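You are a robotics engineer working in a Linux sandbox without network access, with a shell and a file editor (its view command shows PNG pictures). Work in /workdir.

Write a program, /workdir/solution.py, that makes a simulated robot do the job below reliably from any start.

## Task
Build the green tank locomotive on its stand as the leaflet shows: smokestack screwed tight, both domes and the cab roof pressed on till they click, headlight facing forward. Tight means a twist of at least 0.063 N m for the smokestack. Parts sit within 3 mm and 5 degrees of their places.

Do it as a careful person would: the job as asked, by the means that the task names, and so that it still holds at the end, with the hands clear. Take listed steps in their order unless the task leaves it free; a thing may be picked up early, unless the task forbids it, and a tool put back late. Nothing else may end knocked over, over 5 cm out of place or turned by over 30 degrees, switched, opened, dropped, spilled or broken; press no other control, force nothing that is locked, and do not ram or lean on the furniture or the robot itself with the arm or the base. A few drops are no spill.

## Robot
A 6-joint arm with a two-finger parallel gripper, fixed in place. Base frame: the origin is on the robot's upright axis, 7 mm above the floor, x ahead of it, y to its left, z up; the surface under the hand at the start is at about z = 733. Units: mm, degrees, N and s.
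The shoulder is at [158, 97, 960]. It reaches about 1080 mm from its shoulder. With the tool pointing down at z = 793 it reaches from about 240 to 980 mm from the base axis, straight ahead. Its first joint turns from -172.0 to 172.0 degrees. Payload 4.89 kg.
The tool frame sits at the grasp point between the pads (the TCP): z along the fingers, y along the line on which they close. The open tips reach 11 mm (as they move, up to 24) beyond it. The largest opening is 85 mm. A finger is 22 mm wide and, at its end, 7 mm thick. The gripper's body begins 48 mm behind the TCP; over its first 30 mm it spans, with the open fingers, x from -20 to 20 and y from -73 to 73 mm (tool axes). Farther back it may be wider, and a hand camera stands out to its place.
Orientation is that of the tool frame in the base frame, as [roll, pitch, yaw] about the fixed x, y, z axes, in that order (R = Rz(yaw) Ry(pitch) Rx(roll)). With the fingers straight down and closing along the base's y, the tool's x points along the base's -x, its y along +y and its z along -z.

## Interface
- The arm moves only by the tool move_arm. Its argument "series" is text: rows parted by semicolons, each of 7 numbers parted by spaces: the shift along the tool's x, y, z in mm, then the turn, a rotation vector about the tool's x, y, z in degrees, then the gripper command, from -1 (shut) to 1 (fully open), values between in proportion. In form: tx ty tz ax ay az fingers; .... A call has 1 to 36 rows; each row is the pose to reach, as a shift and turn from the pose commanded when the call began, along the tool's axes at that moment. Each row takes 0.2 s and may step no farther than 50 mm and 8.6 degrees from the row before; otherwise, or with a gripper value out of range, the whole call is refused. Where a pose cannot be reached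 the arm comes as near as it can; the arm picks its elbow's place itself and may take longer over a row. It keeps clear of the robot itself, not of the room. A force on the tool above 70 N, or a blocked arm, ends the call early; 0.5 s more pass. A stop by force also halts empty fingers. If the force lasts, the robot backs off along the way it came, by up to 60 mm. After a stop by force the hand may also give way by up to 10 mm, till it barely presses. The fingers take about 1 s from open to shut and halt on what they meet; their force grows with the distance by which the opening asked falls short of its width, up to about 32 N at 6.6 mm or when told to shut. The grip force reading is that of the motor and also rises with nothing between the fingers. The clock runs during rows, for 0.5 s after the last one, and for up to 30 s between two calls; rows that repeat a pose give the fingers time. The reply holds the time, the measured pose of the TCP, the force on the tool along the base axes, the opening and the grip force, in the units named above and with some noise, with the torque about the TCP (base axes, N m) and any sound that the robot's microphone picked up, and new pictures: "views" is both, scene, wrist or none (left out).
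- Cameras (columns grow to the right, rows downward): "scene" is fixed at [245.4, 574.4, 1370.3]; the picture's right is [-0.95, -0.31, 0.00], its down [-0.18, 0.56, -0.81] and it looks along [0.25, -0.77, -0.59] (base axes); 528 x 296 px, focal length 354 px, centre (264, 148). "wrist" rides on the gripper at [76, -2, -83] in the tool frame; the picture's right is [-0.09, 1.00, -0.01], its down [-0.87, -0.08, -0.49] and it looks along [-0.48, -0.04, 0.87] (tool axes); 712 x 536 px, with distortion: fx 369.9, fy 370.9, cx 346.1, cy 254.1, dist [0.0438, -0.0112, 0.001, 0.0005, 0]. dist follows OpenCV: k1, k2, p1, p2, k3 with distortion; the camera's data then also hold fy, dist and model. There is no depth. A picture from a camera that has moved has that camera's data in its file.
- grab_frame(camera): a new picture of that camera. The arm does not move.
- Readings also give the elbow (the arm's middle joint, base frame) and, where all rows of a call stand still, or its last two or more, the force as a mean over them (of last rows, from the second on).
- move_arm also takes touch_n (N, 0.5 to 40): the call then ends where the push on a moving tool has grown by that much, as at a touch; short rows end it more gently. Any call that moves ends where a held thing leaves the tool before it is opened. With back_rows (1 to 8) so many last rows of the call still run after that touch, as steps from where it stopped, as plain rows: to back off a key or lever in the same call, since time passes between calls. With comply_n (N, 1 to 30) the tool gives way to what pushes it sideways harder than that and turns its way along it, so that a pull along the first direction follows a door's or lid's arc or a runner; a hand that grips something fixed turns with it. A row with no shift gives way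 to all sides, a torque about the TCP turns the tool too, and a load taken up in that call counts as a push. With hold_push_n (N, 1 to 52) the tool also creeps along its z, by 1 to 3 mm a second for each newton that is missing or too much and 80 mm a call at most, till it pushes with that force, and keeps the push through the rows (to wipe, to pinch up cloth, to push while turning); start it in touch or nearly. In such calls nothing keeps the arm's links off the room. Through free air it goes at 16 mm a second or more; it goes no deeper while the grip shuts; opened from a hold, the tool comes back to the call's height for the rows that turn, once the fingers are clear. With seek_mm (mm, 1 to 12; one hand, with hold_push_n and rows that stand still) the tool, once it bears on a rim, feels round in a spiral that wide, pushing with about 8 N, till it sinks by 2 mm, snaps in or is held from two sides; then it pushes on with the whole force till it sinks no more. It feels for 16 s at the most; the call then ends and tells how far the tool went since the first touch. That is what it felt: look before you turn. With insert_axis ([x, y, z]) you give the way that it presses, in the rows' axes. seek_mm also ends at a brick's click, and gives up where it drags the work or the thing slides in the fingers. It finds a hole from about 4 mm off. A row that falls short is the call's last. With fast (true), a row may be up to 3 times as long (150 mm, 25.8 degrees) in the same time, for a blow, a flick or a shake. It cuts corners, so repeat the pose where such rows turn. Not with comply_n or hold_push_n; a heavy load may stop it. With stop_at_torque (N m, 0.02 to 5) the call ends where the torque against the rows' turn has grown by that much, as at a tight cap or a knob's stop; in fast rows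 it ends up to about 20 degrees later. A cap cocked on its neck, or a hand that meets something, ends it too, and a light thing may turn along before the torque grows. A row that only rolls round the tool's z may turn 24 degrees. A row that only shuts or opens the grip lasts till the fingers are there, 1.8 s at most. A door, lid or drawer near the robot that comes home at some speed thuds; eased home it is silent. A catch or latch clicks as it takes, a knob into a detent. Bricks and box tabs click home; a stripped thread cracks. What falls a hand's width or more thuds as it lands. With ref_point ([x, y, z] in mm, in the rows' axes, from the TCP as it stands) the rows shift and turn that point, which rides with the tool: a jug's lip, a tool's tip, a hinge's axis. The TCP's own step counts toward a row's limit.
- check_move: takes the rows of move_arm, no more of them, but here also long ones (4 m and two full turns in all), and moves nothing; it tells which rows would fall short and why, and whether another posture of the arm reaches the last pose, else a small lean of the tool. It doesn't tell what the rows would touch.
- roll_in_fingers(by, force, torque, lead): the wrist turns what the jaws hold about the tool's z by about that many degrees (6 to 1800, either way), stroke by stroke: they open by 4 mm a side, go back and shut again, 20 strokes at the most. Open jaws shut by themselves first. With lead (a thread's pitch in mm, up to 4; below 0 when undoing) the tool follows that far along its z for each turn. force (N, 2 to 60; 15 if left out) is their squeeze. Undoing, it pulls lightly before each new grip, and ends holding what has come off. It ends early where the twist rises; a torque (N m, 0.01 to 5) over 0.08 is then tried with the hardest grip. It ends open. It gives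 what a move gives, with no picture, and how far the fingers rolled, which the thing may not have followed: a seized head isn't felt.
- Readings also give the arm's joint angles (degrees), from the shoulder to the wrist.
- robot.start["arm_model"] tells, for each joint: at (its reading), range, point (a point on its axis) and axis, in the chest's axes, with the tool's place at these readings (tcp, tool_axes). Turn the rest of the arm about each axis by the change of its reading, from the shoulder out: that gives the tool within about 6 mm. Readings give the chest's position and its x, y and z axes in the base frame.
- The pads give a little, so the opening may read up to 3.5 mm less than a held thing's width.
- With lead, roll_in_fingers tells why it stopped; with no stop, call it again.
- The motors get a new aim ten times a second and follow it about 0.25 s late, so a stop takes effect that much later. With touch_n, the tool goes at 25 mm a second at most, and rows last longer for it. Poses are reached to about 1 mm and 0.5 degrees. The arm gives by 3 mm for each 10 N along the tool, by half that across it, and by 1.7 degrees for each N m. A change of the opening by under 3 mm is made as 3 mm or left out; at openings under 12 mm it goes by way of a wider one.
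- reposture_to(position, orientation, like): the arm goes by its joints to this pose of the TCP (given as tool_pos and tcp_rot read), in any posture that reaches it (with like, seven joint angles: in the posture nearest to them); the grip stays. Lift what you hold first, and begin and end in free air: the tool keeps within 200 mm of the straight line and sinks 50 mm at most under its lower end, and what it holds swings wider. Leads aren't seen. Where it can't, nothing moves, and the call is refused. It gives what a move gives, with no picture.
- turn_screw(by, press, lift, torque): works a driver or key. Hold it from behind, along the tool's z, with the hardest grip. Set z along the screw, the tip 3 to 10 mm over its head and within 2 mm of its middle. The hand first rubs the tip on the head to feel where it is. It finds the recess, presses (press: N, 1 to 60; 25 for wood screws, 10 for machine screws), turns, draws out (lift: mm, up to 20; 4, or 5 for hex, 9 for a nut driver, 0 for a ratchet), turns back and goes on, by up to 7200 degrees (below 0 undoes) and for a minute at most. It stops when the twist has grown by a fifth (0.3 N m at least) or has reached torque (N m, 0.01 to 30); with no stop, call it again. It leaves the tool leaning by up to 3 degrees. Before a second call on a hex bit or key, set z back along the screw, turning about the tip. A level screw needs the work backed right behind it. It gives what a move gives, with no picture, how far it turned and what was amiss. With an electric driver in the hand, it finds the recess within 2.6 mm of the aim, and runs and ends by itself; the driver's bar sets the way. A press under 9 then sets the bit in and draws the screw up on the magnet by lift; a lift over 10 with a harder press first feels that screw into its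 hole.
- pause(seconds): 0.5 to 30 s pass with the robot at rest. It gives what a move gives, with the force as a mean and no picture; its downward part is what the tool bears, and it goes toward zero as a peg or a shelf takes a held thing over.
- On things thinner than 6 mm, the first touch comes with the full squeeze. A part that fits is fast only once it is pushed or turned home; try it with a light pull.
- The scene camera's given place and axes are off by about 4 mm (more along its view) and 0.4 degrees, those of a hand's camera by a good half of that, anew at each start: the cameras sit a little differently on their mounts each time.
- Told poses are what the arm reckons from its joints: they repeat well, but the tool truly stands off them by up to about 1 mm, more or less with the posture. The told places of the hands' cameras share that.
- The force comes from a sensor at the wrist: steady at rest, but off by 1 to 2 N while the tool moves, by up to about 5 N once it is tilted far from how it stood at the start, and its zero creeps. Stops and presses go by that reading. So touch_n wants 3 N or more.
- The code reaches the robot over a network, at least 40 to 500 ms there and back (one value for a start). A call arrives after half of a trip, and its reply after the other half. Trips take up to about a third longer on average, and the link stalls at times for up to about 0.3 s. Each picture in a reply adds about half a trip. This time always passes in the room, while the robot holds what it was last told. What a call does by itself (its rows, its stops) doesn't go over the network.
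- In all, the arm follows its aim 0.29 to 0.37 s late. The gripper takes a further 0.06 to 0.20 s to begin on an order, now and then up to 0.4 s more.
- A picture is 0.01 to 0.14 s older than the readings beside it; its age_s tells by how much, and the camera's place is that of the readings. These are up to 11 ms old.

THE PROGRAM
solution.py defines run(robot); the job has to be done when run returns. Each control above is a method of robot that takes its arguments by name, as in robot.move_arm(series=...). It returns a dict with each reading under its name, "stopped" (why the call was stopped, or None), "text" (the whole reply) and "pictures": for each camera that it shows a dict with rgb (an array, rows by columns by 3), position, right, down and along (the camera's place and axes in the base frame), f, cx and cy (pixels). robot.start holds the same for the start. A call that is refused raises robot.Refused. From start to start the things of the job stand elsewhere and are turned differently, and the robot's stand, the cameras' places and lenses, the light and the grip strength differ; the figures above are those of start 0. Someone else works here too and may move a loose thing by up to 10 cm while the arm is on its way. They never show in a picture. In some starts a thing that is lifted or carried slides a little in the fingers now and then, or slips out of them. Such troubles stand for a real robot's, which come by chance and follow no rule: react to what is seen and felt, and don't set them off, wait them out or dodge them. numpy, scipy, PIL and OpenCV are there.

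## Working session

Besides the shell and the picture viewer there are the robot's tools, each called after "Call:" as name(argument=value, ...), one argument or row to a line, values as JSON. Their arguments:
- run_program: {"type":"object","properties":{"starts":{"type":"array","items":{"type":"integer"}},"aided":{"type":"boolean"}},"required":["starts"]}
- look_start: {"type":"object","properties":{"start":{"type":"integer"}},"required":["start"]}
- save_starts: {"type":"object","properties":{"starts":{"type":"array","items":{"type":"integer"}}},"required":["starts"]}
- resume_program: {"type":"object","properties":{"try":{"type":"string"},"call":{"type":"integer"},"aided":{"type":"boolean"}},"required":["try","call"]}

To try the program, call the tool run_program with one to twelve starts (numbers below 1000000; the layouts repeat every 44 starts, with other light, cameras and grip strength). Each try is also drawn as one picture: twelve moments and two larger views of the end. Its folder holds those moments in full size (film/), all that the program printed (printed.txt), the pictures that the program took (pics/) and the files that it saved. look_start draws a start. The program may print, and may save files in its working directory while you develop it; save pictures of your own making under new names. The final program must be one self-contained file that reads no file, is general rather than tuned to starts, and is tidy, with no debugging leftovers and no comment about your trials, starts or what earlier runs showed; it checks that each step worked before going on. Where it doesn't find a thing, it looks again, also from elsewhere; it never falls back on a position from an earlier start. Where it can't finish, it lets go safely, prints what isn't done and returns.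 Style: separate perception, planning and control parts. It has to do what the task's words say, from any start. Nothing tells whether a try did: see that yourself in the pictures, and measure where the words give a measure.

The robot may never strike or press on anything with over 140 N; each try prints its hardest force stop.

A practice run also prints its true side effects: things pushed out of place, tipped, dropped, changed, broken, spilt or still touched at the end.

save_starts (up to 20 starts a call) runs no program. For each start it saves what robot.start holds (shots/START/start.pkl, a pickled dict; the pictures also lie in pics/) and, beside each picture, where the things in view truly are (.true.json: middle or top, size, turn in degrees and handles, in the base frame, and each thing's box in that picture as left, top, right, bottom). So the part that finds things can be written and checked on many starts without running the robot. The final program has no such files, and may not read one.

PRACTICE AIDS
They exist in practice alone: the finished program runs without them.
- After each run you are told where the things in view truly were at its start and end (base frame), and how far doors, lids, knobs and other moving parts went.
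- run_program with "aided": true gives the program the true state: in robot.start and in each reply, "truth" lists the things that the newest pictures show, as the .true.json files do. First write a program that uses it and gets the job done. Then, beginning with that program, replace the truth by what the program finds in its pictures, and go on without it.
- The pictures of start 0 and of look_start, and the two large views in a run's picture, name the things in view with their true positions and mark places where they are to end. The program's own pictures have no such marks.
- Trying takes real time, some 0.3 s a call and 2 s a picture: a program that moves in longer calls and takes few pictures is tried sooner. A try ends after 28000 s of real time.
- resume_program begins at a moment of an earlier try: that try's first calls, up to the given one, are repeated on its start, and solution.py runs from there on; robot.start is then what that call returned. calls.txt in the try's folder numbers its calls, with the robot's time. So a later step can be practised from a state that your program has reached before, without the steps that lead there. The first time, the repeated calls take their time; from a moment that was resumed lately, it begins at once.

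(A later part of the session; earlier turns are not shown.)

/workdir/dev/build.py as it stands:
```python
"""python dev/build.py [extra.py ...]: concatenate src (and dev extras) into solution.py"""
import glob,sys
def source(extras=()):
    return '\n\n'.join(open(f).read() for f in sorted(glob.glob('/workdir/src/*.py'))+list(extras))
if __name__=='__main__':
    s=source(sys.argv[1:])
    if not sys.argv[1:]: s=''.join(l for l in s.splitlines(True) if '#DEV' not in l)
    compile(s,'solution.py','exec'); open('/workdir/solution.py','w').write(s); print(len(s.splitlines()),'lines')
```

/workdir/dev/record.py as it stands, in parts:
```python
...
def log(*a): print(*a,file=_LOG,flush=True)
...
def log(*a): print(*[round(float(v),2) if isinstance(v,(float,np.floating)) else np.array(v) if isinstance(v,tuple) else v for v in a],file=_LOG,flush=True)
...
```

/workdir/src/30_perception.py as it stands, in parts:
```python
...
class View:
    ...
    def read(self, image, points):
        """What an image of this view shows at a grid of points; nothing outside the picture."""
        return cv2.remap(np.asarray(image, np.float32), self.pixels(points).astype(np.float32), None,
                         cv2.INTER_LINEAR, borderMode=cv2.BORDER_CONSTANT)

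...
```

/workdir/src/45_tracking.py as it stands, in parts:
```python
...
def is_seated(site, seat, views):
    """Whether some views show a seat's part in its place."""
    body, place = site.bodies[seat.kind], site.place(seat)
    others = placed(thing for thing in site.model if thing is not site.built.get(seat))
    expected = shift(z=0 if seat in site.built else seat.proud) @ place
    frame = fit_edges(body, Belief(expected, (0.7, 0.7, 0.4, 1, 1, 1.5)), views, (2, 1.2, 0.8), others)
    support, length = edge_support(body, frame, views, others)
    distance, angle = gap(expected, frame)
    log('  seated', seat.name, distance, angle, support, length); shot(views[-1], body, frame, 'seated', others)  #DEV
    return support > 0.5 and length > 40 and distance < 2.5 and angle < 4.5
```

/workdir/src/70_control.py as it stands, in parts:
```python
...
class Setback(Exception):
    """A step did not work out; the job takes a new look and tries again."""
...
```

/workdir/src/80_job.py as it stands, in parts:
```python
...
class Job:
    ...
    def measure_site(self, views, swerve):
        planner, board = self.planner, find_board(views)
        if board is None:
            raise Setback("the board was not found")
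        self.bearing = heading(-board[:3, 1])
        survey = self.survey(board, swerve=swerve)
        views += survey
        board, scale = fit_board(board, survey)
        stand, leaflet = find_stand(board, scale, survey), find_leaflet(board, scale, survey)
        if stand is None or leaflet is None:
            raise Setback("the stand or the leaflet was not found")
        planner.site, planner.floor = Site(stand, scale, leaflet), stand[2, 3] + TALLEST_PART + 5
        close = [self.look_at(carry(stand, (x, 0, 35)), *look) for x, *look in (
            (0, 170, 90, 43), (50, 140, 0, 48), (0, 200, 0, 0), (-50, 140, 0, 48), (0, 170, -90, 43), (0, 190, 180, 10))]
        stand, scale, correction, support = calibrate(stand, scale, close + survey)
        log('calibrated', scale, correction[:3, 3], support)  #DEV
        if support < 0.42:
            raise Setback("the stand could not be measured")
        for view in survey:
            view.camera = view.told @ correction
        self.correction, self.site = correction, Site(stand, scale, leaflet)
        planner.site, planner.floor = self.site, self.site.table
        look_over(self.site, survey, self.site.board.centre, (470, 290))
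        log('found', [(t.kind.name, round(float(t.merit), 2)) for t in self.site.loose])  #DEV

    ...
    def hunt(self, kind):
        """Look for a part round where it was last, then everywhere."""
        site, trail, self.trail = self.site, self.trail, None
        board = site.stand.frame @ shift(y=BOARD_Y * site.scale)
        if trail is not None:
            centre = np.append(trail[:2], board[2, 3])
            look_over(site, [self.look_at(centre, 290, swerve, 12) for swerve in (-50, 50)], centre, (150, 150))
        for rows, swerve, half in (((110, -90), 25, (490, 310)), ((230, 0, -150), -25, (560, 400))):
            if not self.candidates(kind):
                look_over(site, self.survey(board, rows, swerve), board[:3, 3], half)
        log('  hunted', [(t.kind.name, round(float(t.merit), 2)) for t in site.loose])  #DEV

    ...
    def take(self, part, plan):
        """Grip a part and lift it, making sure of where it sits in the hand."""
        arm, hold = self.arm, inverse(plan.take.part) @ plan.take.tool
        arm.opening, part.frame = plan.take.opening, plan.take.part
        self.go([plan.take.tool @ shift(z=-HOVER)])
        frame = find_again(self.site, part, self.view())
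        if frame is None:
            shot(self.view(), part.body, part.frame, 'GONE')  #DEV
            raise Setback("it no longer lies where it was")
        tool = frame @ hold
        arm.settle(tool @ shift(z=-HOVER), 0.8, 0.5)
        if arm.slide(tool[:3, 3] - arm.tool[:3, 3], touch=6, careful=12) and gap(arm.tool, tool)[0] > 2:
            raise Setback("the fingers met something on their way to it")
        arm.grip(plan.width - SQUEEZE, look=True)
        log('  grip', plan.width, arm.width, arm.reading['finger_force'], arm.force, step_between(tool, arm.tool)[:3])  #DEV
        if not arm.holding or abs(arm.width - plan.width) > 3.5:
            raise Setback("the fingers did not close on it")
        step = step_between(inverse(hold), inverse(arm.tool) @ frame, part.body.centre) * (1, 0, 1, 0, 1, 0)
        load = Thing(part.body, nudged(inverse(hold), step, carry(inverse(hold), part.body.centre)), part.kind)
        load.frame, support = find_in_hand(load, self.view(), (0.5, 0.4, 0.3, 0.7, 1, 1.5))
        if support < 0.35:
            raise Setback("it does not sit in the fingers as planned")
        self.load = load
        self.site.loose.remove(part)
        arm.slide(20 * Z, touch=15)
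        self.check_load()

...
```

```bash
cd /workdir && cat src/40_parts.py dev/env.py dev/t9.py
```

```text
# ======================================================================================
# Perception: finding loose parts by their colours and edges
# ======================================================================================

# Colours are logarithms of ratios to the mat's: lightness and its spread, tint (red over
# green, green over blue), and the tint's spread along and across its hue.
COLOURS = {
    GREEN: (-0.96, 0.35, (-0.34, 0.30), 0.18, 0.09), BLACK: (-1.20, 0.33, (0.025, 0.02), 0.05, 0.03),
    BRASS: (-0.70, 0.45, (0.20, 0.82), 0.30, 0.07), RED: (-1.05, 0.35, (0.60, 0.08), 0.22, 0.16),
    STEEL: (-0.42, 0.28, (0.025, 0.04), 0.06, 0.02), GREY: (-0.38, 0.22, (0.022, 0.06), 0.02, 0.01),
    COPPER: (-0.85, 0.40, (0.38, 0.34), 0.20, 0.07), SPOKES: (-1.25, 0.35, (0.55, 0.07), 0.25, 0.16),
    COAL: (-1.15, 0.30, (-0.23, 0.22), 0.20, 0.05), BROWN: (-1.10, 0.35, (0.36, 0.30), 0.14, 0.08),
    MAT: (-0.08, 0.20, (0.001, 0.004), 0.014, 0.008), PLY: (-0.25, 0.28, (0.14, 0.28), 0.15, 0.025)}
PART_MATERIALS = range(BROWN)
STRAY_COLOUR = -4.5
LEAST_MERIT = 0.33


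def likelihood(colours, lightness, spread, tint, along, across):
    """The log density of each pixel's colour for a material."""
    hue = unit(tint)
    axes = np.array([(1 / spread, 0, 0), (0, *hue / along), (0, *hue[::-1] * (1, -1) / across)])
    scaled = cv2.transform(colours, np.column_stack([axes, -axes @ (lightness, *tint)]))
    squares = cv2.transform(scaled * scaled, np.ones((1, 3)))
    return np.maximum(-0.5 * squares - math.log(15.75 * spread * along * across), STRAY_COLOUR)


def colour_evidence(view, site):
    """For each pixel and material, from -1 to 1: whether it shows that rather than the empty workplace."""
    pixels = grid(*map(np.arange, view.size), 1).astype(np.float32)
    rays, eye = cv2.transform(pixels, view.camera[:3, :3] @ np.linalg.inv(view.lens)), view.camera[:3, 3]
    inside = site.on_board(eye + rays * ((site.stand.frame[2, 3] - eye[2]) / np.minimum(rays[..., 2:], -0.01)))[1]
    leaflet, model = view.cover(placed([site.leaflet]), 2), view.cover(placed(site.model), 2)
    bare = view.free & ~leaflet & ~model & ~view.cover(placed(site.loose), 2)
    logs = np.log(view.smooth + 10)

    def typical(region, otherwise):
        if region.sum() < 4000:
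            return otherwise
        values = logs[region][::7]
        return np.median(values[values.sum(axis=1) >= np.percentile(values.sum(axis=1), 35)], axis=0)

    site.mat = typical(bare & (inside > BOARD_RIM + 3), site.mat)
    site.wood = typical(bare & (inside < -8) & (inside > -45), site.mat + site.wood) - site.mat
    mixing = np.array([(1 / 3, 1 / 3, 1 / 3), (1, -1, 0), (0, 1, -1)])
    colours = cv2.transform(logs, np.column_stack([mixing, -mixing @ site.mat]))
    density = {material: likelihood(colours, *colour) for material, colour in COLOURS.items()}
    lightness, *tint = mixing @ site.wood
    wood = likelihood(colours, lightness - 0.1, 0.22, tint, 0.05, 0.02)

    ply = view.cover(placed([site.board]), 2, PLY) | (abs(inside + 2) < BOARD_RIM + 5)
    regions = {material: view.cover(placed(site.model), 2, material) for material in density}
    backdrop = np.where(inside < 3, wood, STRAY_COLOUR)
    for material, region in (regions | {MAT: inside > 1, PLY: ply}).items():
        backdrop = np.where(region, np.maximum(backdrop, density[material]), backdrop)
    table = cv2.erode((view.free & ((wood > 0) | (inside > 0))).astype(np.uint8), np.ones((5, 5)))
    if table.any():
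        cv2.fillConvexPoly(table, cv2.convexHull(cv2.findNonZero(table)), 1)
    evidence = np.dstack([np.clip((density[material] - backdrop) / 4, -1, 1) for material in PART_MATERIALS])
    shine = glint(colours, np.array(tint), view.focal / (eye[2] - site.stand.frame[2, 3]))
    evidence[..., STEEL] = np.maximum(evidence[..., STEEL], np.where(model, -1, shine))
    return evidence * (view.free & ~leaflet & ((table > 0) | (inside > -30)))[..., None]


def glint(colours, wood, pixels_per_mm):
    """From -1 to 1, whether each pixel lies among the pale streaks that polished steel shows."""
    size = 2 * round(1.6 * pixels_per_mm) + 1
    disc = cv2.getStructuringElement(cv2.MORPH_ELLIPSE, (size, size))
    streaks = cv2.morphologyEx(colours[..., 0], cv2.MORPH_TOPHAT, disc)
    mirrored_wood = np.clip(colours[..., 1:] @ wood / (wood @ wood), 0, 0.5)[..., None] * wood
    pale = ramp(np.linalg.norm(colours[..., 1:] - mirrored_wood, axis=2), 0.2, 0.1)
    return 2 * pale * ramp(cv2.dilate(streaks * pale, disc), 0.03, 0.12) - 1


def surface(body, eye, count):
    """About count points that a body shows to an eye in its frame, their materials, and the area seen."""
    across = swing(Z, body.centre - eye)
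    flat = (body.corners - body.centre) @ across
    low, size = flat.min(axis=0)[:2] * 1.1, np.ptp(flat, axis=0)[:2] * 1.1
    spots = low + size * (np.outer(np.arange(2 * count), (0.7548776662, 0.5698402910)) % 1)
    rays = unit(body.centre + spots @ across[:, :2].T - eye)
    depth, material, _ = body.cast(eye, rays)
    hit = material >= 0
    return eye + rays[hit] * depth[hit, None], material[hit], size.prod() * hit.mean()


def resting(body, up):
    """The pose of a body that lies on z = 0 with its middle over the origin."""
    frame = pose(swing(up, Z)) @ shift(*-body.centre)
    return shift(z=-carry(frame, body.corners)[:, 2].min()) @ frame


def twins(kind, body, frame):
    """A pose, and those quarter turns of it on the ground that could be mistaken for it."""
    axis = int(abs(frame[2, :3]).argmax())
    period = 90 if axis == kind.spin else max(90, 360 // kind.turns) if axis == 2 else 360
    return [frame, *(frame @ shift(*body.centre) @ turned(AXES[axis], angle) @ shift(*-body.centre)
                     for angle in range(90, period, 90))]


def standing(thing):
    """Ranks rival fits: by merit, by the area they explain, and by whether the part lies as usual."""
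    area = surface(thing.body, carry(inverse(thing.frame), thing.centre + 300 * Z), 100)[2]
    usual = abs(angle_between(thing.frame[:3, 2], Z) - angle_between(thing.kind.rests[0], Z)) < 35
    return thing.merit * area ** 0.25 * (1.15 if usual else 1)


@cache
def templates(body, kind):
    """For each way a part may rest: its poses at all headings, their points, the materials and the area."""
    result = []
    for up in kind.rests:
        rest = resting(body, up)
        eyes = carry(inverse(rest), [turn(Z, a) @ (200, 0, 400) for a in range(0, 360, 60)])
        points, materials, areas = zip(*(surface(body, eye, 16) for eye in eyes))
        period = 15 if kind.spin is not None and abs(up[kind.spin]) == 1 else 360 / kind.turns if abs(up[2]) == 1 else 360
        headings = np.linspace(0, period, math.ceil(period / min(15, 450 / body.radius)), endpoint=False)
        frames = np.array([turned(Z, a) @ rest for a in headings])
        result.append((frames, carry(frames, np.vstack(points)), np.concatenate(materials), np.mean(areas)))
    return result


class Search:
    """Explains what stands out from the empty workplace in some views as parts of the kit."""

    CELL, LAYERS, BORDER = 3.0, 19, 38

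    def __init__(self, site, views):
        self.site, self.views = site, views
        self.evidence = [colour_evidence(view, site) for view in views]
        self.found = []

    def colour_score(self, body, frame, count=90):
        """A function that tells, for poses near a frame, how well a body's colours match (-1 to 1)."""
        samples = [(view, evidence, *surface(body, carry(inverse(frame), view.camera[:3, 3]), count)[:2])
                   for view, evidence in zip(self.views, self.evidence)
                   if view.read(view.free, carry(frame, body.corners)[None]).mean() > 0.3]
        seen = sum(view.read(view.free, carry(frame, points)[None]).mean() for view, _, points, _ in samples)

        def score(frames):
            total = np.zeros(len(frames))
            for view, evidence, points, materials in samples:
                rarity = np.bincount(materials)[materials] ** -0.5
                values = view.read(evidence, carry(frames, points))[:, np.arange(len(points)), materials]
                total += values @ rarity / rarity.sum()
            return total / max(seen, 0.8)

        return score

    def rate(self, kind, frame):
        """The part at this pose, with its merit: by its colours, its edges and its touch with the ground."""
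        body = self.site.bodies[kind]
        colour = self.colour_score(body, frame, 300)(frame[None])[0]
        edges = edge_support(body, frame, self.views, self.hiders(body, frame))[0]
        points = carry(frame, body.wire)
        lowest = [(points[:, 2] - self.site.support(points + aside)).min() for aside in 2 * np.array([X, -X, Y, -Y])]
        grounded = 0.4 + 0.6 * ramp(max(min(lowest), -max(lowest)), 6, 1)
        return Thing(body, frame, kind, slack=1.5, merit=max(colour, 0) ** 0.5 * edges * grounded)

    def explained(self, thing):
        """How large an area in the views has the colours that a thing would show."""
        total = 0.0
        for view, evidence in zip(self.views, self.evidence):
            if view.shows(thing.centre):
                points, materials, area = surface(thing.body, carry(inverse(thing.frame), view.camera[:3, 3]), 600)
                values = view.read(evidence, carry(thing.frame, points)[None])[0]
                total += area * values[np.arange(len(points)), materials].mean()
        return max(total, 1.0)

    def hiders(self, body, frame):
        centre = carry(frame, body.centre)
        return placed(thing for thing in self.site.model + self.found
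                      if thing.body.distance(carry(inverse(thing.frame), centre[None]))[0] < body.radius + 50)

    def match_colours(self, body, belief):
        """The pose near a belief at which a body's colours match best, and how well they do."""
        colours, centre = self.colour_score(body, belief.frame), carry(belief.frame, body.centre)
        spread = np.array(belief.spread)

        def moved(trials):
            return poses(centre + trials[:, :3], trials[:, 3:]) @ shift(*-centre) @ belief.frame

        best, score = climb(lambda t: colours(moved(t)) - 0.004 * ((t / spread) ** 2).sum(axis=1), spread, 7, 60)
        return moved(best[None])[0], score

    def refine(self, kind, beliefs):
        """The part that fits best near any of some rough poses."""
        body = self.site.bodies[kind]
        matches = [self.match_colours(body, belief) for belief in beliefs]
        fits = [Thing(body, matches[0][0], kind)]
        for belief, (frame, score) in zip(beliefs, matches):
            if score < max(0.2, *(other - 0.12 for _, other in matches)):
                continue
            rivals = [self.rate(kind, fit_edges(body, Belief(twin, belief.spread), self.views, (3, 2, 1.2),
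                                                self.hiders(body, twin)))
                      for twin in twins(kind, body, frame)
                      if twin is frame or self.colour_score(body, twin)(twin[None])[0] > 0.5 * score]
            fits.append(max(rivals, key=lambda thing: thing.merit * self.explained(thing) ** 3))
        return max(fits, key=lambda thing: thing.merit)

    def accept(self, thing):
        self.found.append(thing)
        for view, evidence in zip(self.views, self.evidence):
            evidence[view.cover(placed([thing]), 1)] = 0

    def volume(self, floor):
        """The views' mean evidence in layers of cells above a floor, with an empty border round it."""
        layers = np.zeros((self.LAYERS, *floor.shape[:2], len(PART_MATERIALS)), np.float32)
        for k, layer in enumerate(layers):
            points, seen = floor + Z * (k * self.CELL), np.zeros(floor.shape[:2], np.float32)
            for view, evidence in zip(self.views, self.evidence):
                values = view.read(evidence, points)
                layer += values
                seen += values.any(axis=2)
            layer /= np.maximum(seen, 1.3)[..., None]
        return np.pad(layers, ((0, 0), (self.BORDER,) * 2, (self.BORDER,) * 2, (0, 0)))

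    def guesses(self, kinds, centre, half):
        """Parts at rough poses round a centre, those that would explain the most first."""
        site, frame = self.site, pose(self.site.stand.frame[:3, :3], centre)
        floor = carry(frame, grid(*(np.arange(-h, h + 1, self.CELL) for h in half), 0))
        floor[..., 2] = site.support(floor)
        volume = self.volume(floor)
        filled = volume[1:6, self.BORDER:-self.BORDER, self.BORDER:-self.BORDER].max(axis=(0, 3)) > 0.5
        rows, columns = np.nonzero(cv2.blur(filled.astype(np.float32), (7, 7)) > 0.15)
        strides = np.array(volume.strides) // volume.itemsize
        cells = (rows + self.BORDER) * strides[1] + (columns + self.BORDER) * strides[2]
        guesses = []
        for kind in kinds if len(cells) else ():
            for frames, points, materials, area in templates(site.bodies[kind], kind):
                steps = np.minimum(np.round(points[..., ::-1] / self.CELL).astype(int), (self.LAYERS - 1, 99, 99))
                scores = np.array([volume.take(offsets[:, None] + cells).mean(axis=0)
                                   for offsets in steps @ strides[:3] + materials])
                best = np.zeros(floor.shape[:2], np.float32)
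                best[rows, columns] = scores.max(axis=0)
                peaks = (best > 0.15) & (best == cv2.dilate(best, np.ones((9, 9))))
                for k in np.flatnonzero(peaks[rows, columns]):
                    place = pose(frame[:3, :3], floor[rows[k], columns[k]]) @ frames[scores[:, k].argmax()]
                    guesses.append(Thing(site.bodies[kind], place, kind, merit=scores[:, k].max() * area))
        return sorted(guesses, key=lambda guess: -guess.merit)

    def run(self, kinds, centre, half):
        """Find parts of these kinds; at each spot the likeliest guesses compete."""
        guesses = self.guesses(kinds, centre, half)
        while guesses:
            lead = guesses[0]
            rivals = [guess for guess in guesses if guess.merit > 0.55 * lead.merit
                      and np.linalg.norm((guess.centre - lead.centre)[:2]) < max(14, 0.7 * lead.body.radius)][:8]
            guesses = [guess for guess in guesses if guess not in rivals]
            fits = [self.refine(guess.kind, self.site.rests(guess.body, guess.frame, 5)) for guess in rivals]
            for fit in sorted(fits, key=standing, reverse=True):
                if fit.merit > LEAST_MERIT and not any(fit.overlaps(thing) for thing in self.found):
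                    self.accept(fit)
                    guesses = [guess for guess in guesses if not fit.holds(guess.centre, 5)]
        return self.found
import os; os.environ['OMP_NUM_THREADS']=os.environ['OPENBLAS_NUM_THREADS']='1'
import glob,pickle,json,time,sys
for _f in sorted(glob.glob('/workdir/src/*.py')): exec(compile(open(_f).read(),_f,'exec'))
cv2.setNumThreads(1); np.set_printoptions(precision=2,suppress=True,linewidth=170)
NAMES={'red driving wheelset':WHEELSET,'can motor':MOTOR,'cylinder block':CYLINDERS,'running board':RUNNING_BOARD,'side tank':TANK,'green boiler':BOILER,'green cab':CAB,'coal bunker':BUNKER,'red headlight':HEADLIGHT,'cab roof':ROOF,'smokestack':STACK,'green sand dome':SAND_DOME,'brass steam dome':STEAM_DOME}
def draw(view,pairs,zoom=None,n=300,others=()):
    im=(255*(view.rgb[:,:,::-1]/255)**0.75).astype(np.uint8); A=np.array([[1.,0,0],[0,1,0]])
    if zoom is not None:
        p=view.pixels(carry(zoom[1],zoom[0].corners)); c=(p.min(0)+p.max(0))/2; z=n/((p.max(0)-p.min(0)).max()*1.25+16)
        A=np.array([[z,0,n/2-c[0]*z],[0,z,n/2-c[1]*z]]); im=cv2.warpAffine(im,A,(n,n),flags=cv2.INTER_CUBIC)
    im=np.ascontiguousarray(im)
    for b,f in pairs:
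        o=Outline(view,b,f,3,[q for q in others if q[1] is not f])
        if len(o.points):
            for p,w in zip(o.pixels@A[:,:2].T+A[:,2],o.residuals(f,1)[3]): cv2.circle(im,tuple((p*8).astype(int)),5,(255,255,0) if w>0.25 else (0,0,255),-1,cv2.LINE_AA,3)
    return im
def sheet(L,cols,name='a'):
    L=list(L)+[L[0]*0]*(-len(L)%cols); cv2.imwrite(f'/workdir/tmp/{name}.jpg',np.vstack([np.hstack(L[i:i+cols]) for i in range(0,len(L),cols)]))
def load(rn,pics=True):
    """replies of a run by call number"""
    files={c:iter(sorted(glob.glob(f'/workdir/runs/{rn}/pics/*_{c}.png'),key=lambda p:int(p.split('/')[-1].split('_')[0]))) for c in('scene','wrist')}
    R={}; f=open(f'/workdir/runs/{rn}/rec.pkl','rb')
    while True:
        try: n,name,kw,r=pickle.load(f)
        except Exception: break
        r['call']=name; r['kw']=kw; r['n']=n; r['run']=rn; R[n]=r
        for c,p in (r.get('pictures') or {}).items(): p['file']=next(files[c],None)
    return R
def full(r):
    return dict(r,pictures={c:dict(p,rgb=cv2.imread(p['file'])[:,:,::-1].copy()) for c,p in (r.get('pictures') or {}).items()})
def survey_of(st):
    rn=f'009_start{st}'; R=load(rn); tags=pickle.load(open(f'/workdir/runs/{rn}/tags.pkl','rb'))
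    F,s,C,LF=pickle.load(open('/workdir/tmp/sites.pkl','rb'))[rn]
    site=Site(F,s,Thing(Body([box(PAPER, LEAFLET_HALF, (-LEAFLET_HEIGHT, 0), (-4, 0))], spacing=8),LF,slack=4))
    V=[View(full(R[n]),correction=C) for n in tags]
    T={}
    for n in list(tags)[:8]:
        for o in R[n]['truth']:
            if o['name'] in NAMES: T[o['name'],tuple(o['centre'])]=o
    return site,V[:8],V[8:],list(T.values())
STARTS=(12,2,6,1,16,0,19,22,4,5)
def site_of(rn):
    """re-run the site part of a run's start"""
    R=load(rn); fn=f'/workdir/tmp/site_{rn}.pkl'; P=[n for n in R if n and R[n].get('pictures')][:14]
    if not os.path.exists(fn):
        V=[View(full(R[n])) for n in P]; B=find_board([View(full(R[0]),c) for c in('scene','wrist')]); B,s=fit_board(B,V[:8]); F=find_stand(B,s,V[:8]); L=find_leaflet(B,s,V[:8])
        F,s,C,_=calibrate(F,s,V[8:]+V[:8]); pickle.dump((F,s,C,L.frame),open(fn,'wb'))
    F,s,C,LF=pickle.load(open(fn,'rb'))
    site=Site(F,s,Thing(Body([box(PAPER, LEAFLET_HALF, (-LEAFLET_HEIGHT, 0), (-4, 0))], spacing=8),LF,slack=4))
    return site,R,(lambda n:View(full(R[n]),correction=C)),P
log=print
def shot(*a,**k): pass
from env import *
for st in map(int,sys.argv[1:]):
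    site,V,W,T=survey_of(st); fn=f'/workdir/tmp/loose{st}.pkl'; K={k.name:k for k in LARGEST_FIRST}
    if not os.path.exists(fn): pickle.dump([(t.kind.name,t.frame,t.merit) for t in Search(site,V).run(LARGEST_FIRST,site.board.centre,(470,290))],open(fn,'wb'))
    site.loose=[Thing(site.bodies[K[n]],f,K[n],1.5,m) for n,f,m in pickle.load(open(fn,'rb'))]
    R=load(f'009_start{st}'); pl=Planner(R[0]); pl.site=site; pl.floor=site.table; tool=V[0].tool
    for seat in LEAFLET:
        part=next(t for t in site.loose if t.kind is seat.kind)
        for k in range(4):
            t0=time.time(); plan=pl.transfer(part,site.place(seat)@alike(seat.kind),tool,2 if seat.fastening=='thread' else 25); direct=bool(plan)
            if not plan: plan=pl.regrasp(part,tool)
            if not plan:
                w=carry(part.frame,part.body.wire); print(st,seat.name,'NONE',round(time.time()-t0,1),site.on_board(part.centre)[0],part.frame[2,:3],[(t.kind.name if t.kind else 'fixed',round(float(d))) for t in site.things if t is not part for d in [t.body.distance(carry(inverse(t.frame),w)).min()] if d<40],np.linalg.norm((part.centre-pl.kinematics.origin)[:2])); break
            if not direct or plan.take.cost>3 or plan.leave.cost>3: print(st,seat.name,direct,np.array([time.time()-t0,plan.width,plan.take.cost,plan.leave.cost,plan.take.opening,plan.leave.opening]),(inverse(plan.take.part)@plan.take.tool)[:3,2:].T.ravel(),plan.leave.part[2,:3])
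            if direct: break
            part.frame=plan.leave.part
        site.loose.remove(part); site.built[seat]=Thing(part.body,site.place(seat),part.kind)
```

```bash
cd /workdir && python - <<'E'
import re
p='src/80_job.py'; s=open(p).read()
s=s.replace("if support < 0.42:\n            raise Setback(\"the stand could not","if support < 0.35:\n            raise Setback(\"the stand could not")
s=s.replace("        log('  hunted', [(t.kind.name","        if trail is not None: log('  hunted', [(t.kind.name")
open(p,'w').write(s)
p='src/45_tracking.py'; s=open(p).read()
s=s.replace("return support > 0.5 and length > 40","return support > 0.45 and length > 40")
open(p,'w').write(s)
E
python dev/build.py dev/record.py; du -sh runs; df -h /workdir | tail -1
```

```text
2214 lines
1.1G	runs
/dev/vda        252G  2.6G   79G   4% /
```

Call:
run_program(
  starts=[0,1,3,4,5,6,7,8,9,10],
)

```text
start 0: the program ran to its end; ended at 1193 s after 420 calls; force stops 0; side effects: none; picture: runs/017_start0/film.png
truly, at the start (base frame, mm): red driving wheelset middle [489.0, 183.0, 756.0], turned 171.0 degrees; red driving wheelset middle [652.0, -55.0, 756.0], turned -15.0 degrees; red driving wheelset middle [468.0, 82.0, 756.0], turned -68.0 degrees; can motor middle [525.0, 19.0, 759.0], turned 89.0 degrees; cylinder block middle [375.0, -106.0, 752.0], turned 138.0 degrees; running board middle [445.0, -119.0, 753.0], turned 79.0 degrees; side tank middle [417.0, 25.0, 755.0], turned -50.0 degrees; side tank middle [599.0, 148.0, 755.0], turned 180.0 degrees; green boiler middle [650.0, -169.0, 764.0], turned 65.0 degrees; green cab middle [538.0, -404.0, 764.0], turned 7.0 degrees; coal bunker middle [344.0, -321.0, 755.0], turned 145.0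 degrees; red headlight middle [390.0, -498.0, 749.0], turned 127.0 degrees; cab roof middle [469.0, -344.0, 749.0], turned 134.0 degrees; smokestack middle [629.0, -262.0, 749.0], turned -76.0 degrees; green sand dome middle [490.0, -512.0, 749.0], turned 78.0 degrees; brass steam dome middle [422.0, -496.0, 751.0], turned -131.0 degrees
truly, at the end (base frame, mm): cylinder block middle [568.0, -84.0, 778.0], turned 77.0 degrees; running board middle [553.0, -152.0, 788.0], turned -102.0 degrees; side tank middle [530.0, -149.0, 806.0], turned -104.0 degrees; side tank middle [575.0, -158.0, 806.0], turned 79.0 degrees; green boiler middle [559.0, -127.0, 815.0], turned -101.0 degrees; green cab middle [541.0, -206.0, 815.0], turned 78.0 degrees; coal bunker middle [536.0, -235.0, 805.0], turned -102.0 degrees; red headlight middle [570.0, -73.0, 836.0], turned -101.0 degrees; cab roof middle [469.0, -344.0, 749.0], turned 134.0 degrees; smokestack middle [566.0, -91.0, 841.0], turned 40.0 degrees; green sand dome middle [559.0, -125.0, 837.0], turned 84.0 degrees; brass steam dome middle [552.0, -159.0, 839.0], turned -97.0 degrees; locomotive frame stand middle [553.0, -152.0, 771.0], turned -102.0 degrees; tank locomotive kit board middle [505.0, -141.0, 740.0], turned -102.0 degrees; tank locomotive leaflet middle [803.0, -183.0, 866.0], turned -98.0 degrees
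Not done: the work stopped because the hand cannot get at it; still to be put on: cab roof.

start 1: the program ran to its end; ended at 1072 s after 452 calls; force stops 0; side effects: none; picture: runs/017_start1/film.png
truly, at the start (base frame, mm): red driving wheelset middle [791.0, -356.0, 752.0], turned -131.0 degrees; red driving wheelset middle [785.0, -136.0, 756.0], turned 122.0 degrees; red driving wheelset middle [771.0, -6.0, 756.0], turned 122.0 degrees; can motor middle [532.0, -230.0, 760.0], turned -79.0 degrees; cylinder block middle [605.0, -82.0, 747.0], turned 76.0 degrees; running board middle [450.0, -403.0, 753.0], turned -133.0 degrees; side tank middle [880.0, -90.0, 756.0], turned -168.0 degrees; side tank middle [797.0, -43.0, 756.0], turned 177.0 degrees; green boiler middle [495.0, -523.0, 765.0], turned -46.0 degrees; green cab middle [297.0, -492.0, 762.0], turned 132.0 degrees; coal bunker middle [398.0, -644.0, 755.0], turned 25.0 degrees; red headlight middle [571.0, -465.0, 749.0], turned 29.0 degrees; cab roof middle [414.0, -564.0, 750.0], turned -106.0 degrees; smokestack middle [777.0, -256.0, 749.0], turned 19.0 degrees; green sand dome middle [709.0, -188.0, 750.0], turned -22.0 degrees; brass steam dome middle [516.0, -675.0, 752.0], turned -111.0 degrees
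truly, at the end (base frame, mm): red driving wheelset middle [691.0, -324.0, 774.0], turned -126.0 degrees; red driving wheelset middle [670.0, -353.0, 774.0], turned 54.0 degrees; red driving wheelset middle [648.0, -381.0, 774.0], turned 54.0 degrees; can motor middle [532.0, -230.0, 760.0], turned -79.0 degrees; cylinder block middle [709.0, -298.0, 779.0], turned 53.0 degrees; running board middle [450.0, -403.0, 753.0], turned -133.0 degrees; side tank middle [880.0, -90.0, 756.0], turned -168.0 degrees; side tank middle [797.0, -43.0, 756.0], turned 177.0 degrees; green boiler middle [496.0, -523.0, 765.0], turned -46.0 degrees; green cab middle [297.0, -492.0, 762.0], turned 133.0 degrees; coal bunker middle [398.0, -644.0, 755.0], turned 25.0 degrees; red headlight middle [571.0, -465.0, 749.0], turned 29.0 degrees; cab roof middle [414.0, -564.0, 750.0], turned -106.0 degrees; smokestack middle [777.0, -256.0, 750.0], turned 20.0 degrees; green sand dome middle [710.0, -188.0, 750.0], turned -22.0 degrees; brass steam dome middle [516.0, -675.0, 752.0], turned -111.0 degrees
Not done: the work stopped because it was not found; still to be put on: cylinder block, motor, running board, left side tank, right side tank, boiler, cab, coal bunker, smokestack, sand dome, steam dome, headlight, cab roof.

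start 3: the program ran to its end; ended at 2035 s after 762 calls; force stops 0; side effects: none; picture: runs/017_start3/film.png
truly, at the start (base frame, mm): red driving wheelset middle [694.0, 18.0, 752.0], turned 159.0 degrees; red driving wheelset middle [633.0, 64.0, 752.0], turned 118.0 degrees; red driving wheelset middle [599.0, -12.0, 752.0], turned 166.0 degrees; can motor middle [586.0, -85.0, 755.0], turned 94.0 degrees; cylinder block middle [761.0, -64.0, 748.0], turned 73.0 degrees; running board middle [500.0, -265.0, 749.0], turned 64.0 degrees; side tank middle [374.0, -289.0, 752.0], turned -152.0 degrees; side tank middle [456.0, -128.0, 748.0], turned -82.0 degrees; green boiler middle [565.0, -458.0, 761.0], turned 51.0 degrees; green cab middle [669.0, -322.0, 761.0], turned 7.0 degrees; coal bunker middle [375.0, -650.0, 743.0], turned 82.0 degrees; red headlight middle [382.0, -353.0, 746.0], turned 127.0 degrees; cab roof middle [391.0, -483.0, 746.0], turned 1.0 degrees; smokestack middle [339.0, -343.0, 746.0], turned 73.0 degrees; green sand dome middle [514.0, -93.0, 746.0], turned 83.0 degrees; brass steam dome middle [396.0, -203.0, 739.0], turned -134.0 degrees
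truly, at the end (base frame, mm): cylinder block middle [630.0, -246.0, 774.0], turned 36.0 degrees; running board middle [575.0, -285.0, 783.0], turned -144.0 degrees; side tank middle [561.0, -268.0, 800.0], turned -145.0 degrees; side tank middle [587.0, -304.0, 800.0], turned -144.0 degrees; green boiler middle [595.0, -271.0, 809.0], turned -145.0 degrees; green cab middle [532.0, -316.0, 809.0], turned 36.0 degrees; coal bunker middle [509.0, -333.0, 800.0], turned -144.0 degrees; red headlight middle [383.0, -353.0, 746.0], turned 127.0 degrees; cab roof middle [392.0, -483.0, 746.0], turned 1.0 degrees; smokestack middle [625.0, -250.0, 834.0], turned -55.0 degrees; green sand dome middle [601.0, -287.0, 822.0], turned 63.0 degrees; brass steam dome middle [584.0, -309.0, 822.0], turned -82.0 degrees; locomotive frame stand middle [575.0, -285.0, 767.0], turned -144.0 degrees; tank locomotive kit board middle [548.0, -274.0, 737.0], turned -126.0 degrees; tank locomotive leaflet middle [806.0, -440.0, 863.0], turned -130.0 degrees
Not done: the sand dome is on, but was not heard to click; the work stopped because it was not found; still to be put on: steam dome, headlight, cab roof.

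start 4: the program ran to its end; ended at 1530 s after 433 calls; force stops 1, the hardest at 91 N; side effects: none; picture: runs/017_start4/film.png
truly, at the start (base frame, mm): red driving wheelset middle [774.0, -347.0, 761.0], turned 136.0 degrees; red driving wheelset middle [811.0, -200.0, 761.0], turned 27.0 degrees; red driving wheelset middle [698.0, -246.0, 761.0], turned 161.0 degrees; can motor middle [556.0, -231.0, 764.0], turned 46.0 degrees; cylinder block middle [418.0, -330.0, 753.0], turned 76.0 degrees; running board middle [691.0, -128.0, 758.0], turned -19.0 degrees; side tank middle [608.0, -297.0, 760.0], turned 163.0 degrees; side tank middle [582.0, -194.0, 760.0], turned 6.0 degrees; green boiler middle [444.0, -482.0, 769.0], turned -107.0 degrees; green cab middle [360.0, -451.0, 769.0], turned 168.0 degrees; coal bunker middle [345.0, -633.0, 760.0], turned -177.0 degrees; cab roof middle [289.0, -537.0, 755.0], turned 143.0 degrees; smokestack middle [530.0, -351.0, 755.0], turned 157.0 degrees; tank locomotive kit board middle [544.0, -409.0, 746.0], turned -130.0 degrees
truly, at the end (base frame, mm): cylinder block middle [624.0, -388.0, 782.0], turned 27.0 degrees; running board middle [566.0, -419.0, 791.0], turned -153.0 degrees; side tank middle [554.0, -400.0, 809.0], turned -153.0 degrees; side tank middle [574.0, -439.0, 809.0], turned 26.0 degrees; green boiler middle [587.0, -408.0, 817.0], turned -153.0 degrees; green cab middle [518.0, -443.0, 817.0], turned -153.0 degrees; coal bunker middle [493.0, -455.0, 808.0], turned 27.0 degrees; red headlight middle [598.0, -548.0, 754.0], turned -90.0 degrees; cab roof middle [289.0, -537.0, 755.0], turned 143.0 degrees; smokestack middle [619.0, -392.0, 842.0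], turned 119.0 degrees; green sand dome middle [626.0, -413.0, 803.0], turned 122.0 degrees; brass steam dome middle [630.0, -491.0, 757.0], turned -76.0 degrees; locomotive frame stand middle [565.0, -419.0, 775.0], turned -153.0 degrees; tank locomotive kit board middle [544.0, -409.0, 746.0], turned -130.0 degrees; tank locomotive leaflet middle [768.0, -619.0, 872.0], turned -137.0 degrees
Not done: the work stopped because it no longer lies where it was; still to be put on: sand dome, steam dome, headlight, cab roof.

start 5: the program ran to its end; ended at 1161 s after 353 calls; force stops 0; side effects: none; picture: runs/017_start5/film.png
truly, at the start (base frame, mm): red driving wheelset middle [373.0, -88.0, 748.0], turned 145.0 degrees; red driving wheelset middle [509.0, 52.0, 757.0], turned -39.0 degrees; red driving wheelset middle [556.0, -111.0, 757.0], turned -118.0 degrees; can motor middle [477.0, 0.0, 760.0], turned -82.0 degrees; cylinder block middle [646.0, 6.0, 753.0], turned 61.0 degrees; running board middle [412.0, -206.0, 754.0], turned -97.0 degrees; side tank middle [639.0, -199.0, 756.0], turned 26.0 degrees; side tank middle [591.0, -48.0, 756.0], turned -13.0 degrees; green boiler middle [361.0, -458.0, 765.0], turned -94.0 degrees; green cab middle [179.0, -412.0, 757.0], turned 153.0 degrees; coal bunker middle [250.0, -584.0, 747.0], turned 54.0 degrees; red headlight middle [437.0, -574.0, 750.0], turned 126.0 degrees; cab roof middle [235.0, -470.0, 751.0], turned -51.0 degrees; smokestack middle [295.0, -276.0, 751.0], turned 132.0 degrees; green sand dome middle [608.0, -311.0, 742.0], turned 177.0 degrees; brass steam dome middle [367.0, -596.0, 752.0], turned 70.0 degrees
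truly, at the end (base frame, mm): cylinder block middle [543.0, -209.0, 778.0], turned 59.0 degrees; running board middle [509.0, -266.0, 787.0], turned -120.0 degrees; side tank middle [527.0, -279.0, 804.0], turned 61.0 degrees; side tank middle [489.0, -257.0, 804.0], turned -122.0 degrees; green boiler middle [522.0, -246.0, 813.0], turned -120.0 degrees; green cab middle [483.0, -312.0, 813.0], turned -120.0 degrees; coal bunker middle [468.0, -336.0, 804.0], turned -121.0 degrees; red headlight middle [548.0, -200.0, 833.0], turned -120.0 degrees; cab roof middle [483.0, -312.0, 837.0], turned 60.0 degrees; smokestack middle [539.0, -215.0, 838.0], turned -172.0 degrees; green sand dome middle [523.0, -244.0, 834.0], turned 140.0 degrees; brass steam dome middle [506.0, -273.0, 836.0], turned 69.0 degrees; locomotive frame stand middle [509.0, -266.0, 771.0], turned -120.0 degrees; tank locomotive kit board middle [469.0, -243.0, 742.0], turned -120.0 degrees; tank locomotive leaflet middle [702.0, -406.0, 868.0], turned -122.0 degrees
The locomotive is built.

start 6: the program ran to its end; ended at 1038 s after 359 calls; force stops 0; side effects: none; picture: runs/017_start6/film.png
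truly, at the start (base frame, mm): red driving wheelset middle [740.0, -241.0, 767.0], turned -52.0 degrees; red driving wheelset middle [589.0, -211.0, 767.0], turned 169.0 degrees; red driving wheelset middle [694.0, -339.0, 767.0], turned -83.0 degrees; can motor middle [675.0, -225.0, 770.0], turned 30.0 degrees; cylinder block middle [348.0, -739.0, 763.0], turned 130.0 degrees; running board middle [432.0, -453.0, 764.0], turned 39.0 degrees; side tank middle [621.0, -512.0, 766.0], turned 12.0 degrees; side tank middle [840.0, -292.0, 766.0], turned -33.0 degrees; green boiler middle [215.0, -531.0, 770.0], turned -128.0 degrees; green cab middle [431.0, -734.0, 775.0], turned -63.0 degrees; coal bunker middle [353.0, -435.0, 766.0], turned -42.0 degrees; red headlight middle [568.0, -637.0, 752.0], turned -60.0 degrees; cab roof middle [312.0, -662.0, 761.0], turned 165.0 degrees; smokestack middle [478.0, -307.0, 761.0], turned 166.0 degrees; green sand dome middle [441.0, -666.0, 761.0], turned 44.0 degrees; brass steam dome middle [260.0, -660.0, 762.0], turned -96.0 degrees
truly, at the end (base frame, mm): cylinder block middle [598.0, -432.0, 788.0], turned 47.0 degrees; running board middle [552.0, -482.0, 797.0], turned -132.0 degrees; side tank middle [567.0, -498.0, 815.0], turned 48.0 degrees; side tank middle [535.0, -468.0, 815.0], turned -134.0 degrees; green boiler middle [569.0, -464.0, 824.0], turned -133.0 degrees; green cab middle [517.0, -521.0, 824.0], turned -132.0 degrees; coal bunker middle [498.0, -542.0, 814.0], turned 48.0 degrees; red headlight middle [605.0, -424.0, 844.0], turned -133.0 degrees; cab roof middle [517.0, -521.0, 847.0], turned -132.0 degrees; smokestack middle [593.0, -437.0, 848.0], turned -82.0 degrees; green sand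 dome middle [570.0, -462.0, 845.0], turned 56.0 degrees; brass steam dome middle [548.0, -487.0, 847.0], turned -59.0 degrees; locomotive frame stand middle [553.0, -481.0, 781.0], turned -133.0 degrees; tank locomotive kit board middle [518.0, -449.0, 752.0], turned -133.0 degrees; tank locomotive leaflet middle [795.0, -588.0, 878.0], turned -136.0 degrees
The locomotive is built.

start 7: the program ran to its end; ended at 1045 s after 385 calls; force stops 0; side effects: none; picture: runs/017_start7/film.png
truly, at the start (base frame, mm): red driving wheelset middle [748.0, -88.0, 755.0], turned -63.0 degrees; red driving wheelset middle [805.0, -232.0, 751.0], turned 66.0 degrees; red driving wheelset middle [638.0, -189.0, 755.0], turned 137.0 degrees; can motor middle [769.0, -265.0, 759.0], turned -148.0 degrees; cylinder block middle [790.0, -16.0, 751.0], turned 150.0 degrees; running board middle [617.0, -19.0, 752.0], turned 30.0 degrees; side tank middle [594.0, -222.0, 755.0], turned -78.0 degrees; side tank middle [850.0, -150.0, 755.0], turned 70.0 degrees; green boiler middle [646.0, -458.0, 764.0], turned 65.0 degrees; green cab middle [462.0, -251.0, 764.0], turned 9.0 degrees; coal bunker middle [421.0, -332.0, 754.0], turned 118.0 degrees; cab roof middle [457.0, -636.0, 746.0], turned -32.0 degrees
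truly, at the end (base frame, mm): cylinder block middle [691.0, -235.0, 777.0], turned 57.0 degrees; running board middle [655.0, -292.0, 787.0], turned -122.0 degrees; side tank middle [673.0, -306.0, 804.0], turned -121.0 degrees; side tank middle [635.0, -282.0, 804.0], turned 56.0 degrees; green boiler middle [668.0, -272.0, 813.0], turned -123.0 degrees; green cab middle [626.0, -339.0, 813.0], turned 58.0 degrees; coal bunker middle [611.0, -363.0, 804.0], turned -122.0 degrees; red headlight middle [698.0, -226.0, 834.0], turned -123.0 degrees; cab roof middle [626.0, -339.0, 838.0], turned 58.0 degrees; smokestack middle [688.0, -241.0, 839.0], turned -105.0 degrees; green sand dome middle [669.0, -270.0, 835.0], turned 87.0 degrees; brass steam dome middle [651.0, -299.0, 837.0], turned 51.0 degrees; locomotive frame stand middle [655.0, -292.0, 770.0], turned -122.0 degrees; tank locomotive kit board middle [614.0, -267.0, 740.0], turned -122.0 degrees; tank locomotive leaflet middle [798.0, -483.0, 866.0], turned -122.0 degrees
The locomotive is built.

start 8: the program ran to its end; ended at 581 s after 316 calls; force stops 0; side effects: none; picture: runs/017_start8/film.png
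truly, at the start (base frame, mm): red driving wheelset middle [559.0, -496.0, 763.0], turned 114.0 degrees; red driving wheelset middle [513.0, -124.0, 767.0], turned -140.0 degrees; red driving wheelset middle [695.0, -221.0, 772.0], turned -32.0 degrees; can motor middle [412.0, -511.0, 775.0], turned -88.0 degrees; cylinder block middle [452.0, -163.0, 763.0], turned 167.0 degrees; running board middle [328.0, -361.0, 769.0], turned -128.0 degrees; side tank middle [475.0, -226.0, 771.0], turned 127.0 degrees; side tank middle [771.0, -305.0, 771.0], turned -9.0 degrees; green boiler middle [273.0, -585.0, 780.0], turned -70.0 degrees; green cab middle [212.0, -490.0, 780.0], turned 155.0 degrees; coal bunker middle [131.0, -419.0, 771.0], turned -32.0 degrees; red headlight middle [64.0, -403.0, 756.0], turned -25.0 degrees; cab roof middle [131.0, -620.0, 765.0], turned 60.0 degrees; smokestack middle [260.0, -276.0, 757.0], turned 102.0 degrees; green sand dome middle [422.0, -241.0, 765.0], turned -145.0 degrees; brass steam dome middle [229.0, -335.0, 767.0], turned -10.0 degrees
truly, at the end (base frame, mm): red driving wheelset middle [429.0, -422.0, 788.0], turned 32.0 degrees; red driving wheelset middle [514.0, -123.0, 767.0], turned -142.0 degrees; red driving wheelset middle [400.0, -440.0, 788.0], turned -148.0 degrees; can motor middle [412.0, -511.0, 775.0], turned -88.0 degrees; cylinder block middle [452.0, -163.0, 763.0], turned 167.0 degrees; running board middle [328.0, -361.0, 769.0], turned -128.0 degrees; side tank middle [475.0, -226.0, 771.0], turned 127.0 degrees; side tank middle [771.0, -305.0, 771.0], turned -9.0 degrees; green boiler middle [273.0, -585.0, 780.0], turned -70.0 degrees; green cab middle [212.0, -490.0, 780.0], turned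 155.0 degrees; coal bunker middle [131.0, -419.0, 771.0], turned -32.0 degrees; red headlight middle [64.0, -403.0, 756.0], turned -25.0 degrees; cab roof middle [131.0, -620.0, 765.0], turned 60.0 degrees; smokestack middle [260.0, -276.0, 757.0], turned 102.0 degrees; green sand dome middle [422.0, -241.0, 765.0], turned -145.0 degrees; brass steam dome middle [229.0, -335.0, 767.0], turned -10.0 degrees
Not done: the work stopped because it no longer lies where it was; still to be put on: front wheelset, cylinder block, motor, running board, left side tank, right side tank, boiler, cab, coal bunker, smokestack, sand dome, steam dome, headlight, cab roof.

start 9: the program ran to its end; ended at 1413 s after 517 calls; force stops 0; side effects: none; picture: runs/017_start9/film.png
truly, at the start (base frame, mm): red driving wheelset middle [536.0, -173.0, 763.0], turned 8.0 degrees; red driving wheelset middle [800.0, -126.0, 763.0], turned 134.0 degrees; red driving wheelset middle [669.0, -211.0, 763.0], turned 139.0 degrees; can motor middle [853.0, -94.0, 766.0], turned -46.0 degrees; cylinder block middle [787.0, -66.0, 759.0], turned -7.0 degrees; running board middle [531.0, -301.0, 760.0], turned 53.0 degrees; side tank middle [406.0, -337.0, 762.0], turned 75.0 degrees; side tank middle [658.0, -454.0, 762.0], turned -31.0 degrees; green boiler middle [435.0, -476.0, 771.0], turned -3.0 degrees; green cab middle [371.0, -614.0, 771.0], turned -153.0 degrees; coal bunker middle [627.0, -528.0, 753.0], turned 148.0 degrees; red headlight middle [456.0, -301.0, 756.0], turned -59.0 degrees; cab roof middle [379.0, -532.0, 756.0], turned -118.0 degrees; smokestack middle [575.0, -151.0, 756.0], turned -174.0 degrees; brass steam dome middle [431.0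, -355.0, 758.0], turned 132.0 degrees; locomotive frame stand middle [615.0, -362.0, 777.0], turned -131.0 degrees
truly, at the end (base frame, mm): cylinder block middle [658.0, -307.0, 784.0], turned -129.0 degrees; running board middle [615.0, -360.0, 794.0], turned -129.0 degrees; side tank middle [597.0, -347.0, 811.0], turned 50.0 degrees; side tank middle [631.0, -375.0, 811.0], turned -129.0 degrees; green boiler middle [630.0, -341.0, 820.0], turned -130.0 degrees; green cab middle [371.0, -614.0, 771.0], turned -153.0 degrees; coal bunker middle [627.0, -528.0, 753.0], turned 148.0 degrees; red headlight middle [456.0, -301.0, 756.0], turned -59.0 degrees; cab roof middle [379.0, -532.0, 756.0], turned -118.0 degrees; smokestack middle [576.0, -154.0, 756.0], turned -97.0 degrees; green sand dome middle [314.0, -454.0, 756.0], turned -104.0 degrees; brass steam dome middle [431.0, -355.0, 758.0], turned 132.0 degrees; locomotive frame stand middle [615.0, -360.0, 777.0], turned -129.0 degrees; tank locomotive kit board middle [579.0, -331.0, 747.0], turned -131.0 degrees; tank locomotive leaflet middle [852.0, -487.0, 873.0], turned -138.0 degrees
Not done: the work stopped because it was not found; still to be put on: boiler, cab, coal bunker, smokestack, sand dome, steam dome, headlight, cab roof.

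start 10: the program ran to its end; ended at 996 s after 338 calls; force stops 0; side effects: none; picture: runs/017_start10/film.png
truly, at the start (base frame, mm): red driving wheelset middle [455.0, -242.0, 761.0], turned -10.0 degrees; red driving wheelset middle [304.0, -322.0, 757.0], turned -141.0 degrees; red driving wheelset middle [604.0, -172.0, 761.0], turned -77.0 degrees; can motor middle [315.0, -635.0, 764.0], turned 113.0 degrees; cylinder block middle [234.0, -607.0, 757.0], turned -147.0 degrees; running board middle [356.0, -428.0, 758.0], turned -128.0 degrees; side tank middle [516.0, -269.0, 760.0], turned -170.0 degrees; side tank middle [652.0, -308.0, 760.0], turned -118.0 degrees; green boiler middle [65.0, -614.0, 770.0], turned -94.0 degrees; green cab middle [163.0, -737.0, 770.0], turned -128.0 degrees; coal bunker middle [470.0, -573.0, 760.0], turned -48.0 degrees; cab roof middle [137.0, -548.0, 754.0], turned 42.0 degrees; smokestack middle [352.0, -318.0, 755.0], turned 17.0 degrees; brass steam dome middle [252.0, -514.0, 756.0], turned -44.0 degrees; tank locomotive kit board middle [388.0, -468.0, 745.0], turned -137.0 degrees; locomotive frame stand middle [422.0, -504.0, 776.0], turned -137.0 degrees
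truly, at the end (base frame, mm): cylinder block middle [474.0, -456.0, 784.0], turned -137.0 degrees; running board middle [421.0, -504.0, 793.0], turned -137.0 degrees; side tank middle [404.0, -488.0, 812.0], turned -139.0 degrees; side tank middle [433.0, -525.0, 816.0], turned -137.0 degrees; green boiler middle [440.0, -486.0, 821.0], turned -138.0 degrees; green cab middle [380.0, -542.0, 821.0], turned -137.0 degrees; coal bunker middle [358.0, -563.0, 811.0], turned -137.0 degrees; red headlight middle [482.0, -448.0, 843.0], turned -137.0 degrees; cab roof middle [380.0, -542.0, 847.0], turned 42.0 degrees; smokestack middle [468.0, -461.0, 848.0], turned 141.0 degrees; green sand dome middle [442.0, -485.0, 844.0], turned -97.0 degrees; brass steam dome middle [416.0, -509.0, 846.0], turned -35.0 degrees; locomotive frame stand middle [422.0, -504.0, 776.0], turned -137.0 degrees; tank locomotive kit board middle [388.0, -468.0, 745.0], turned -137.0 degrees; tank locomotive leaflet middle [611.0, -694.0, 871.0], turned -135.0 degrees
Not done: the right side tank was not seen in its place at the end.
```

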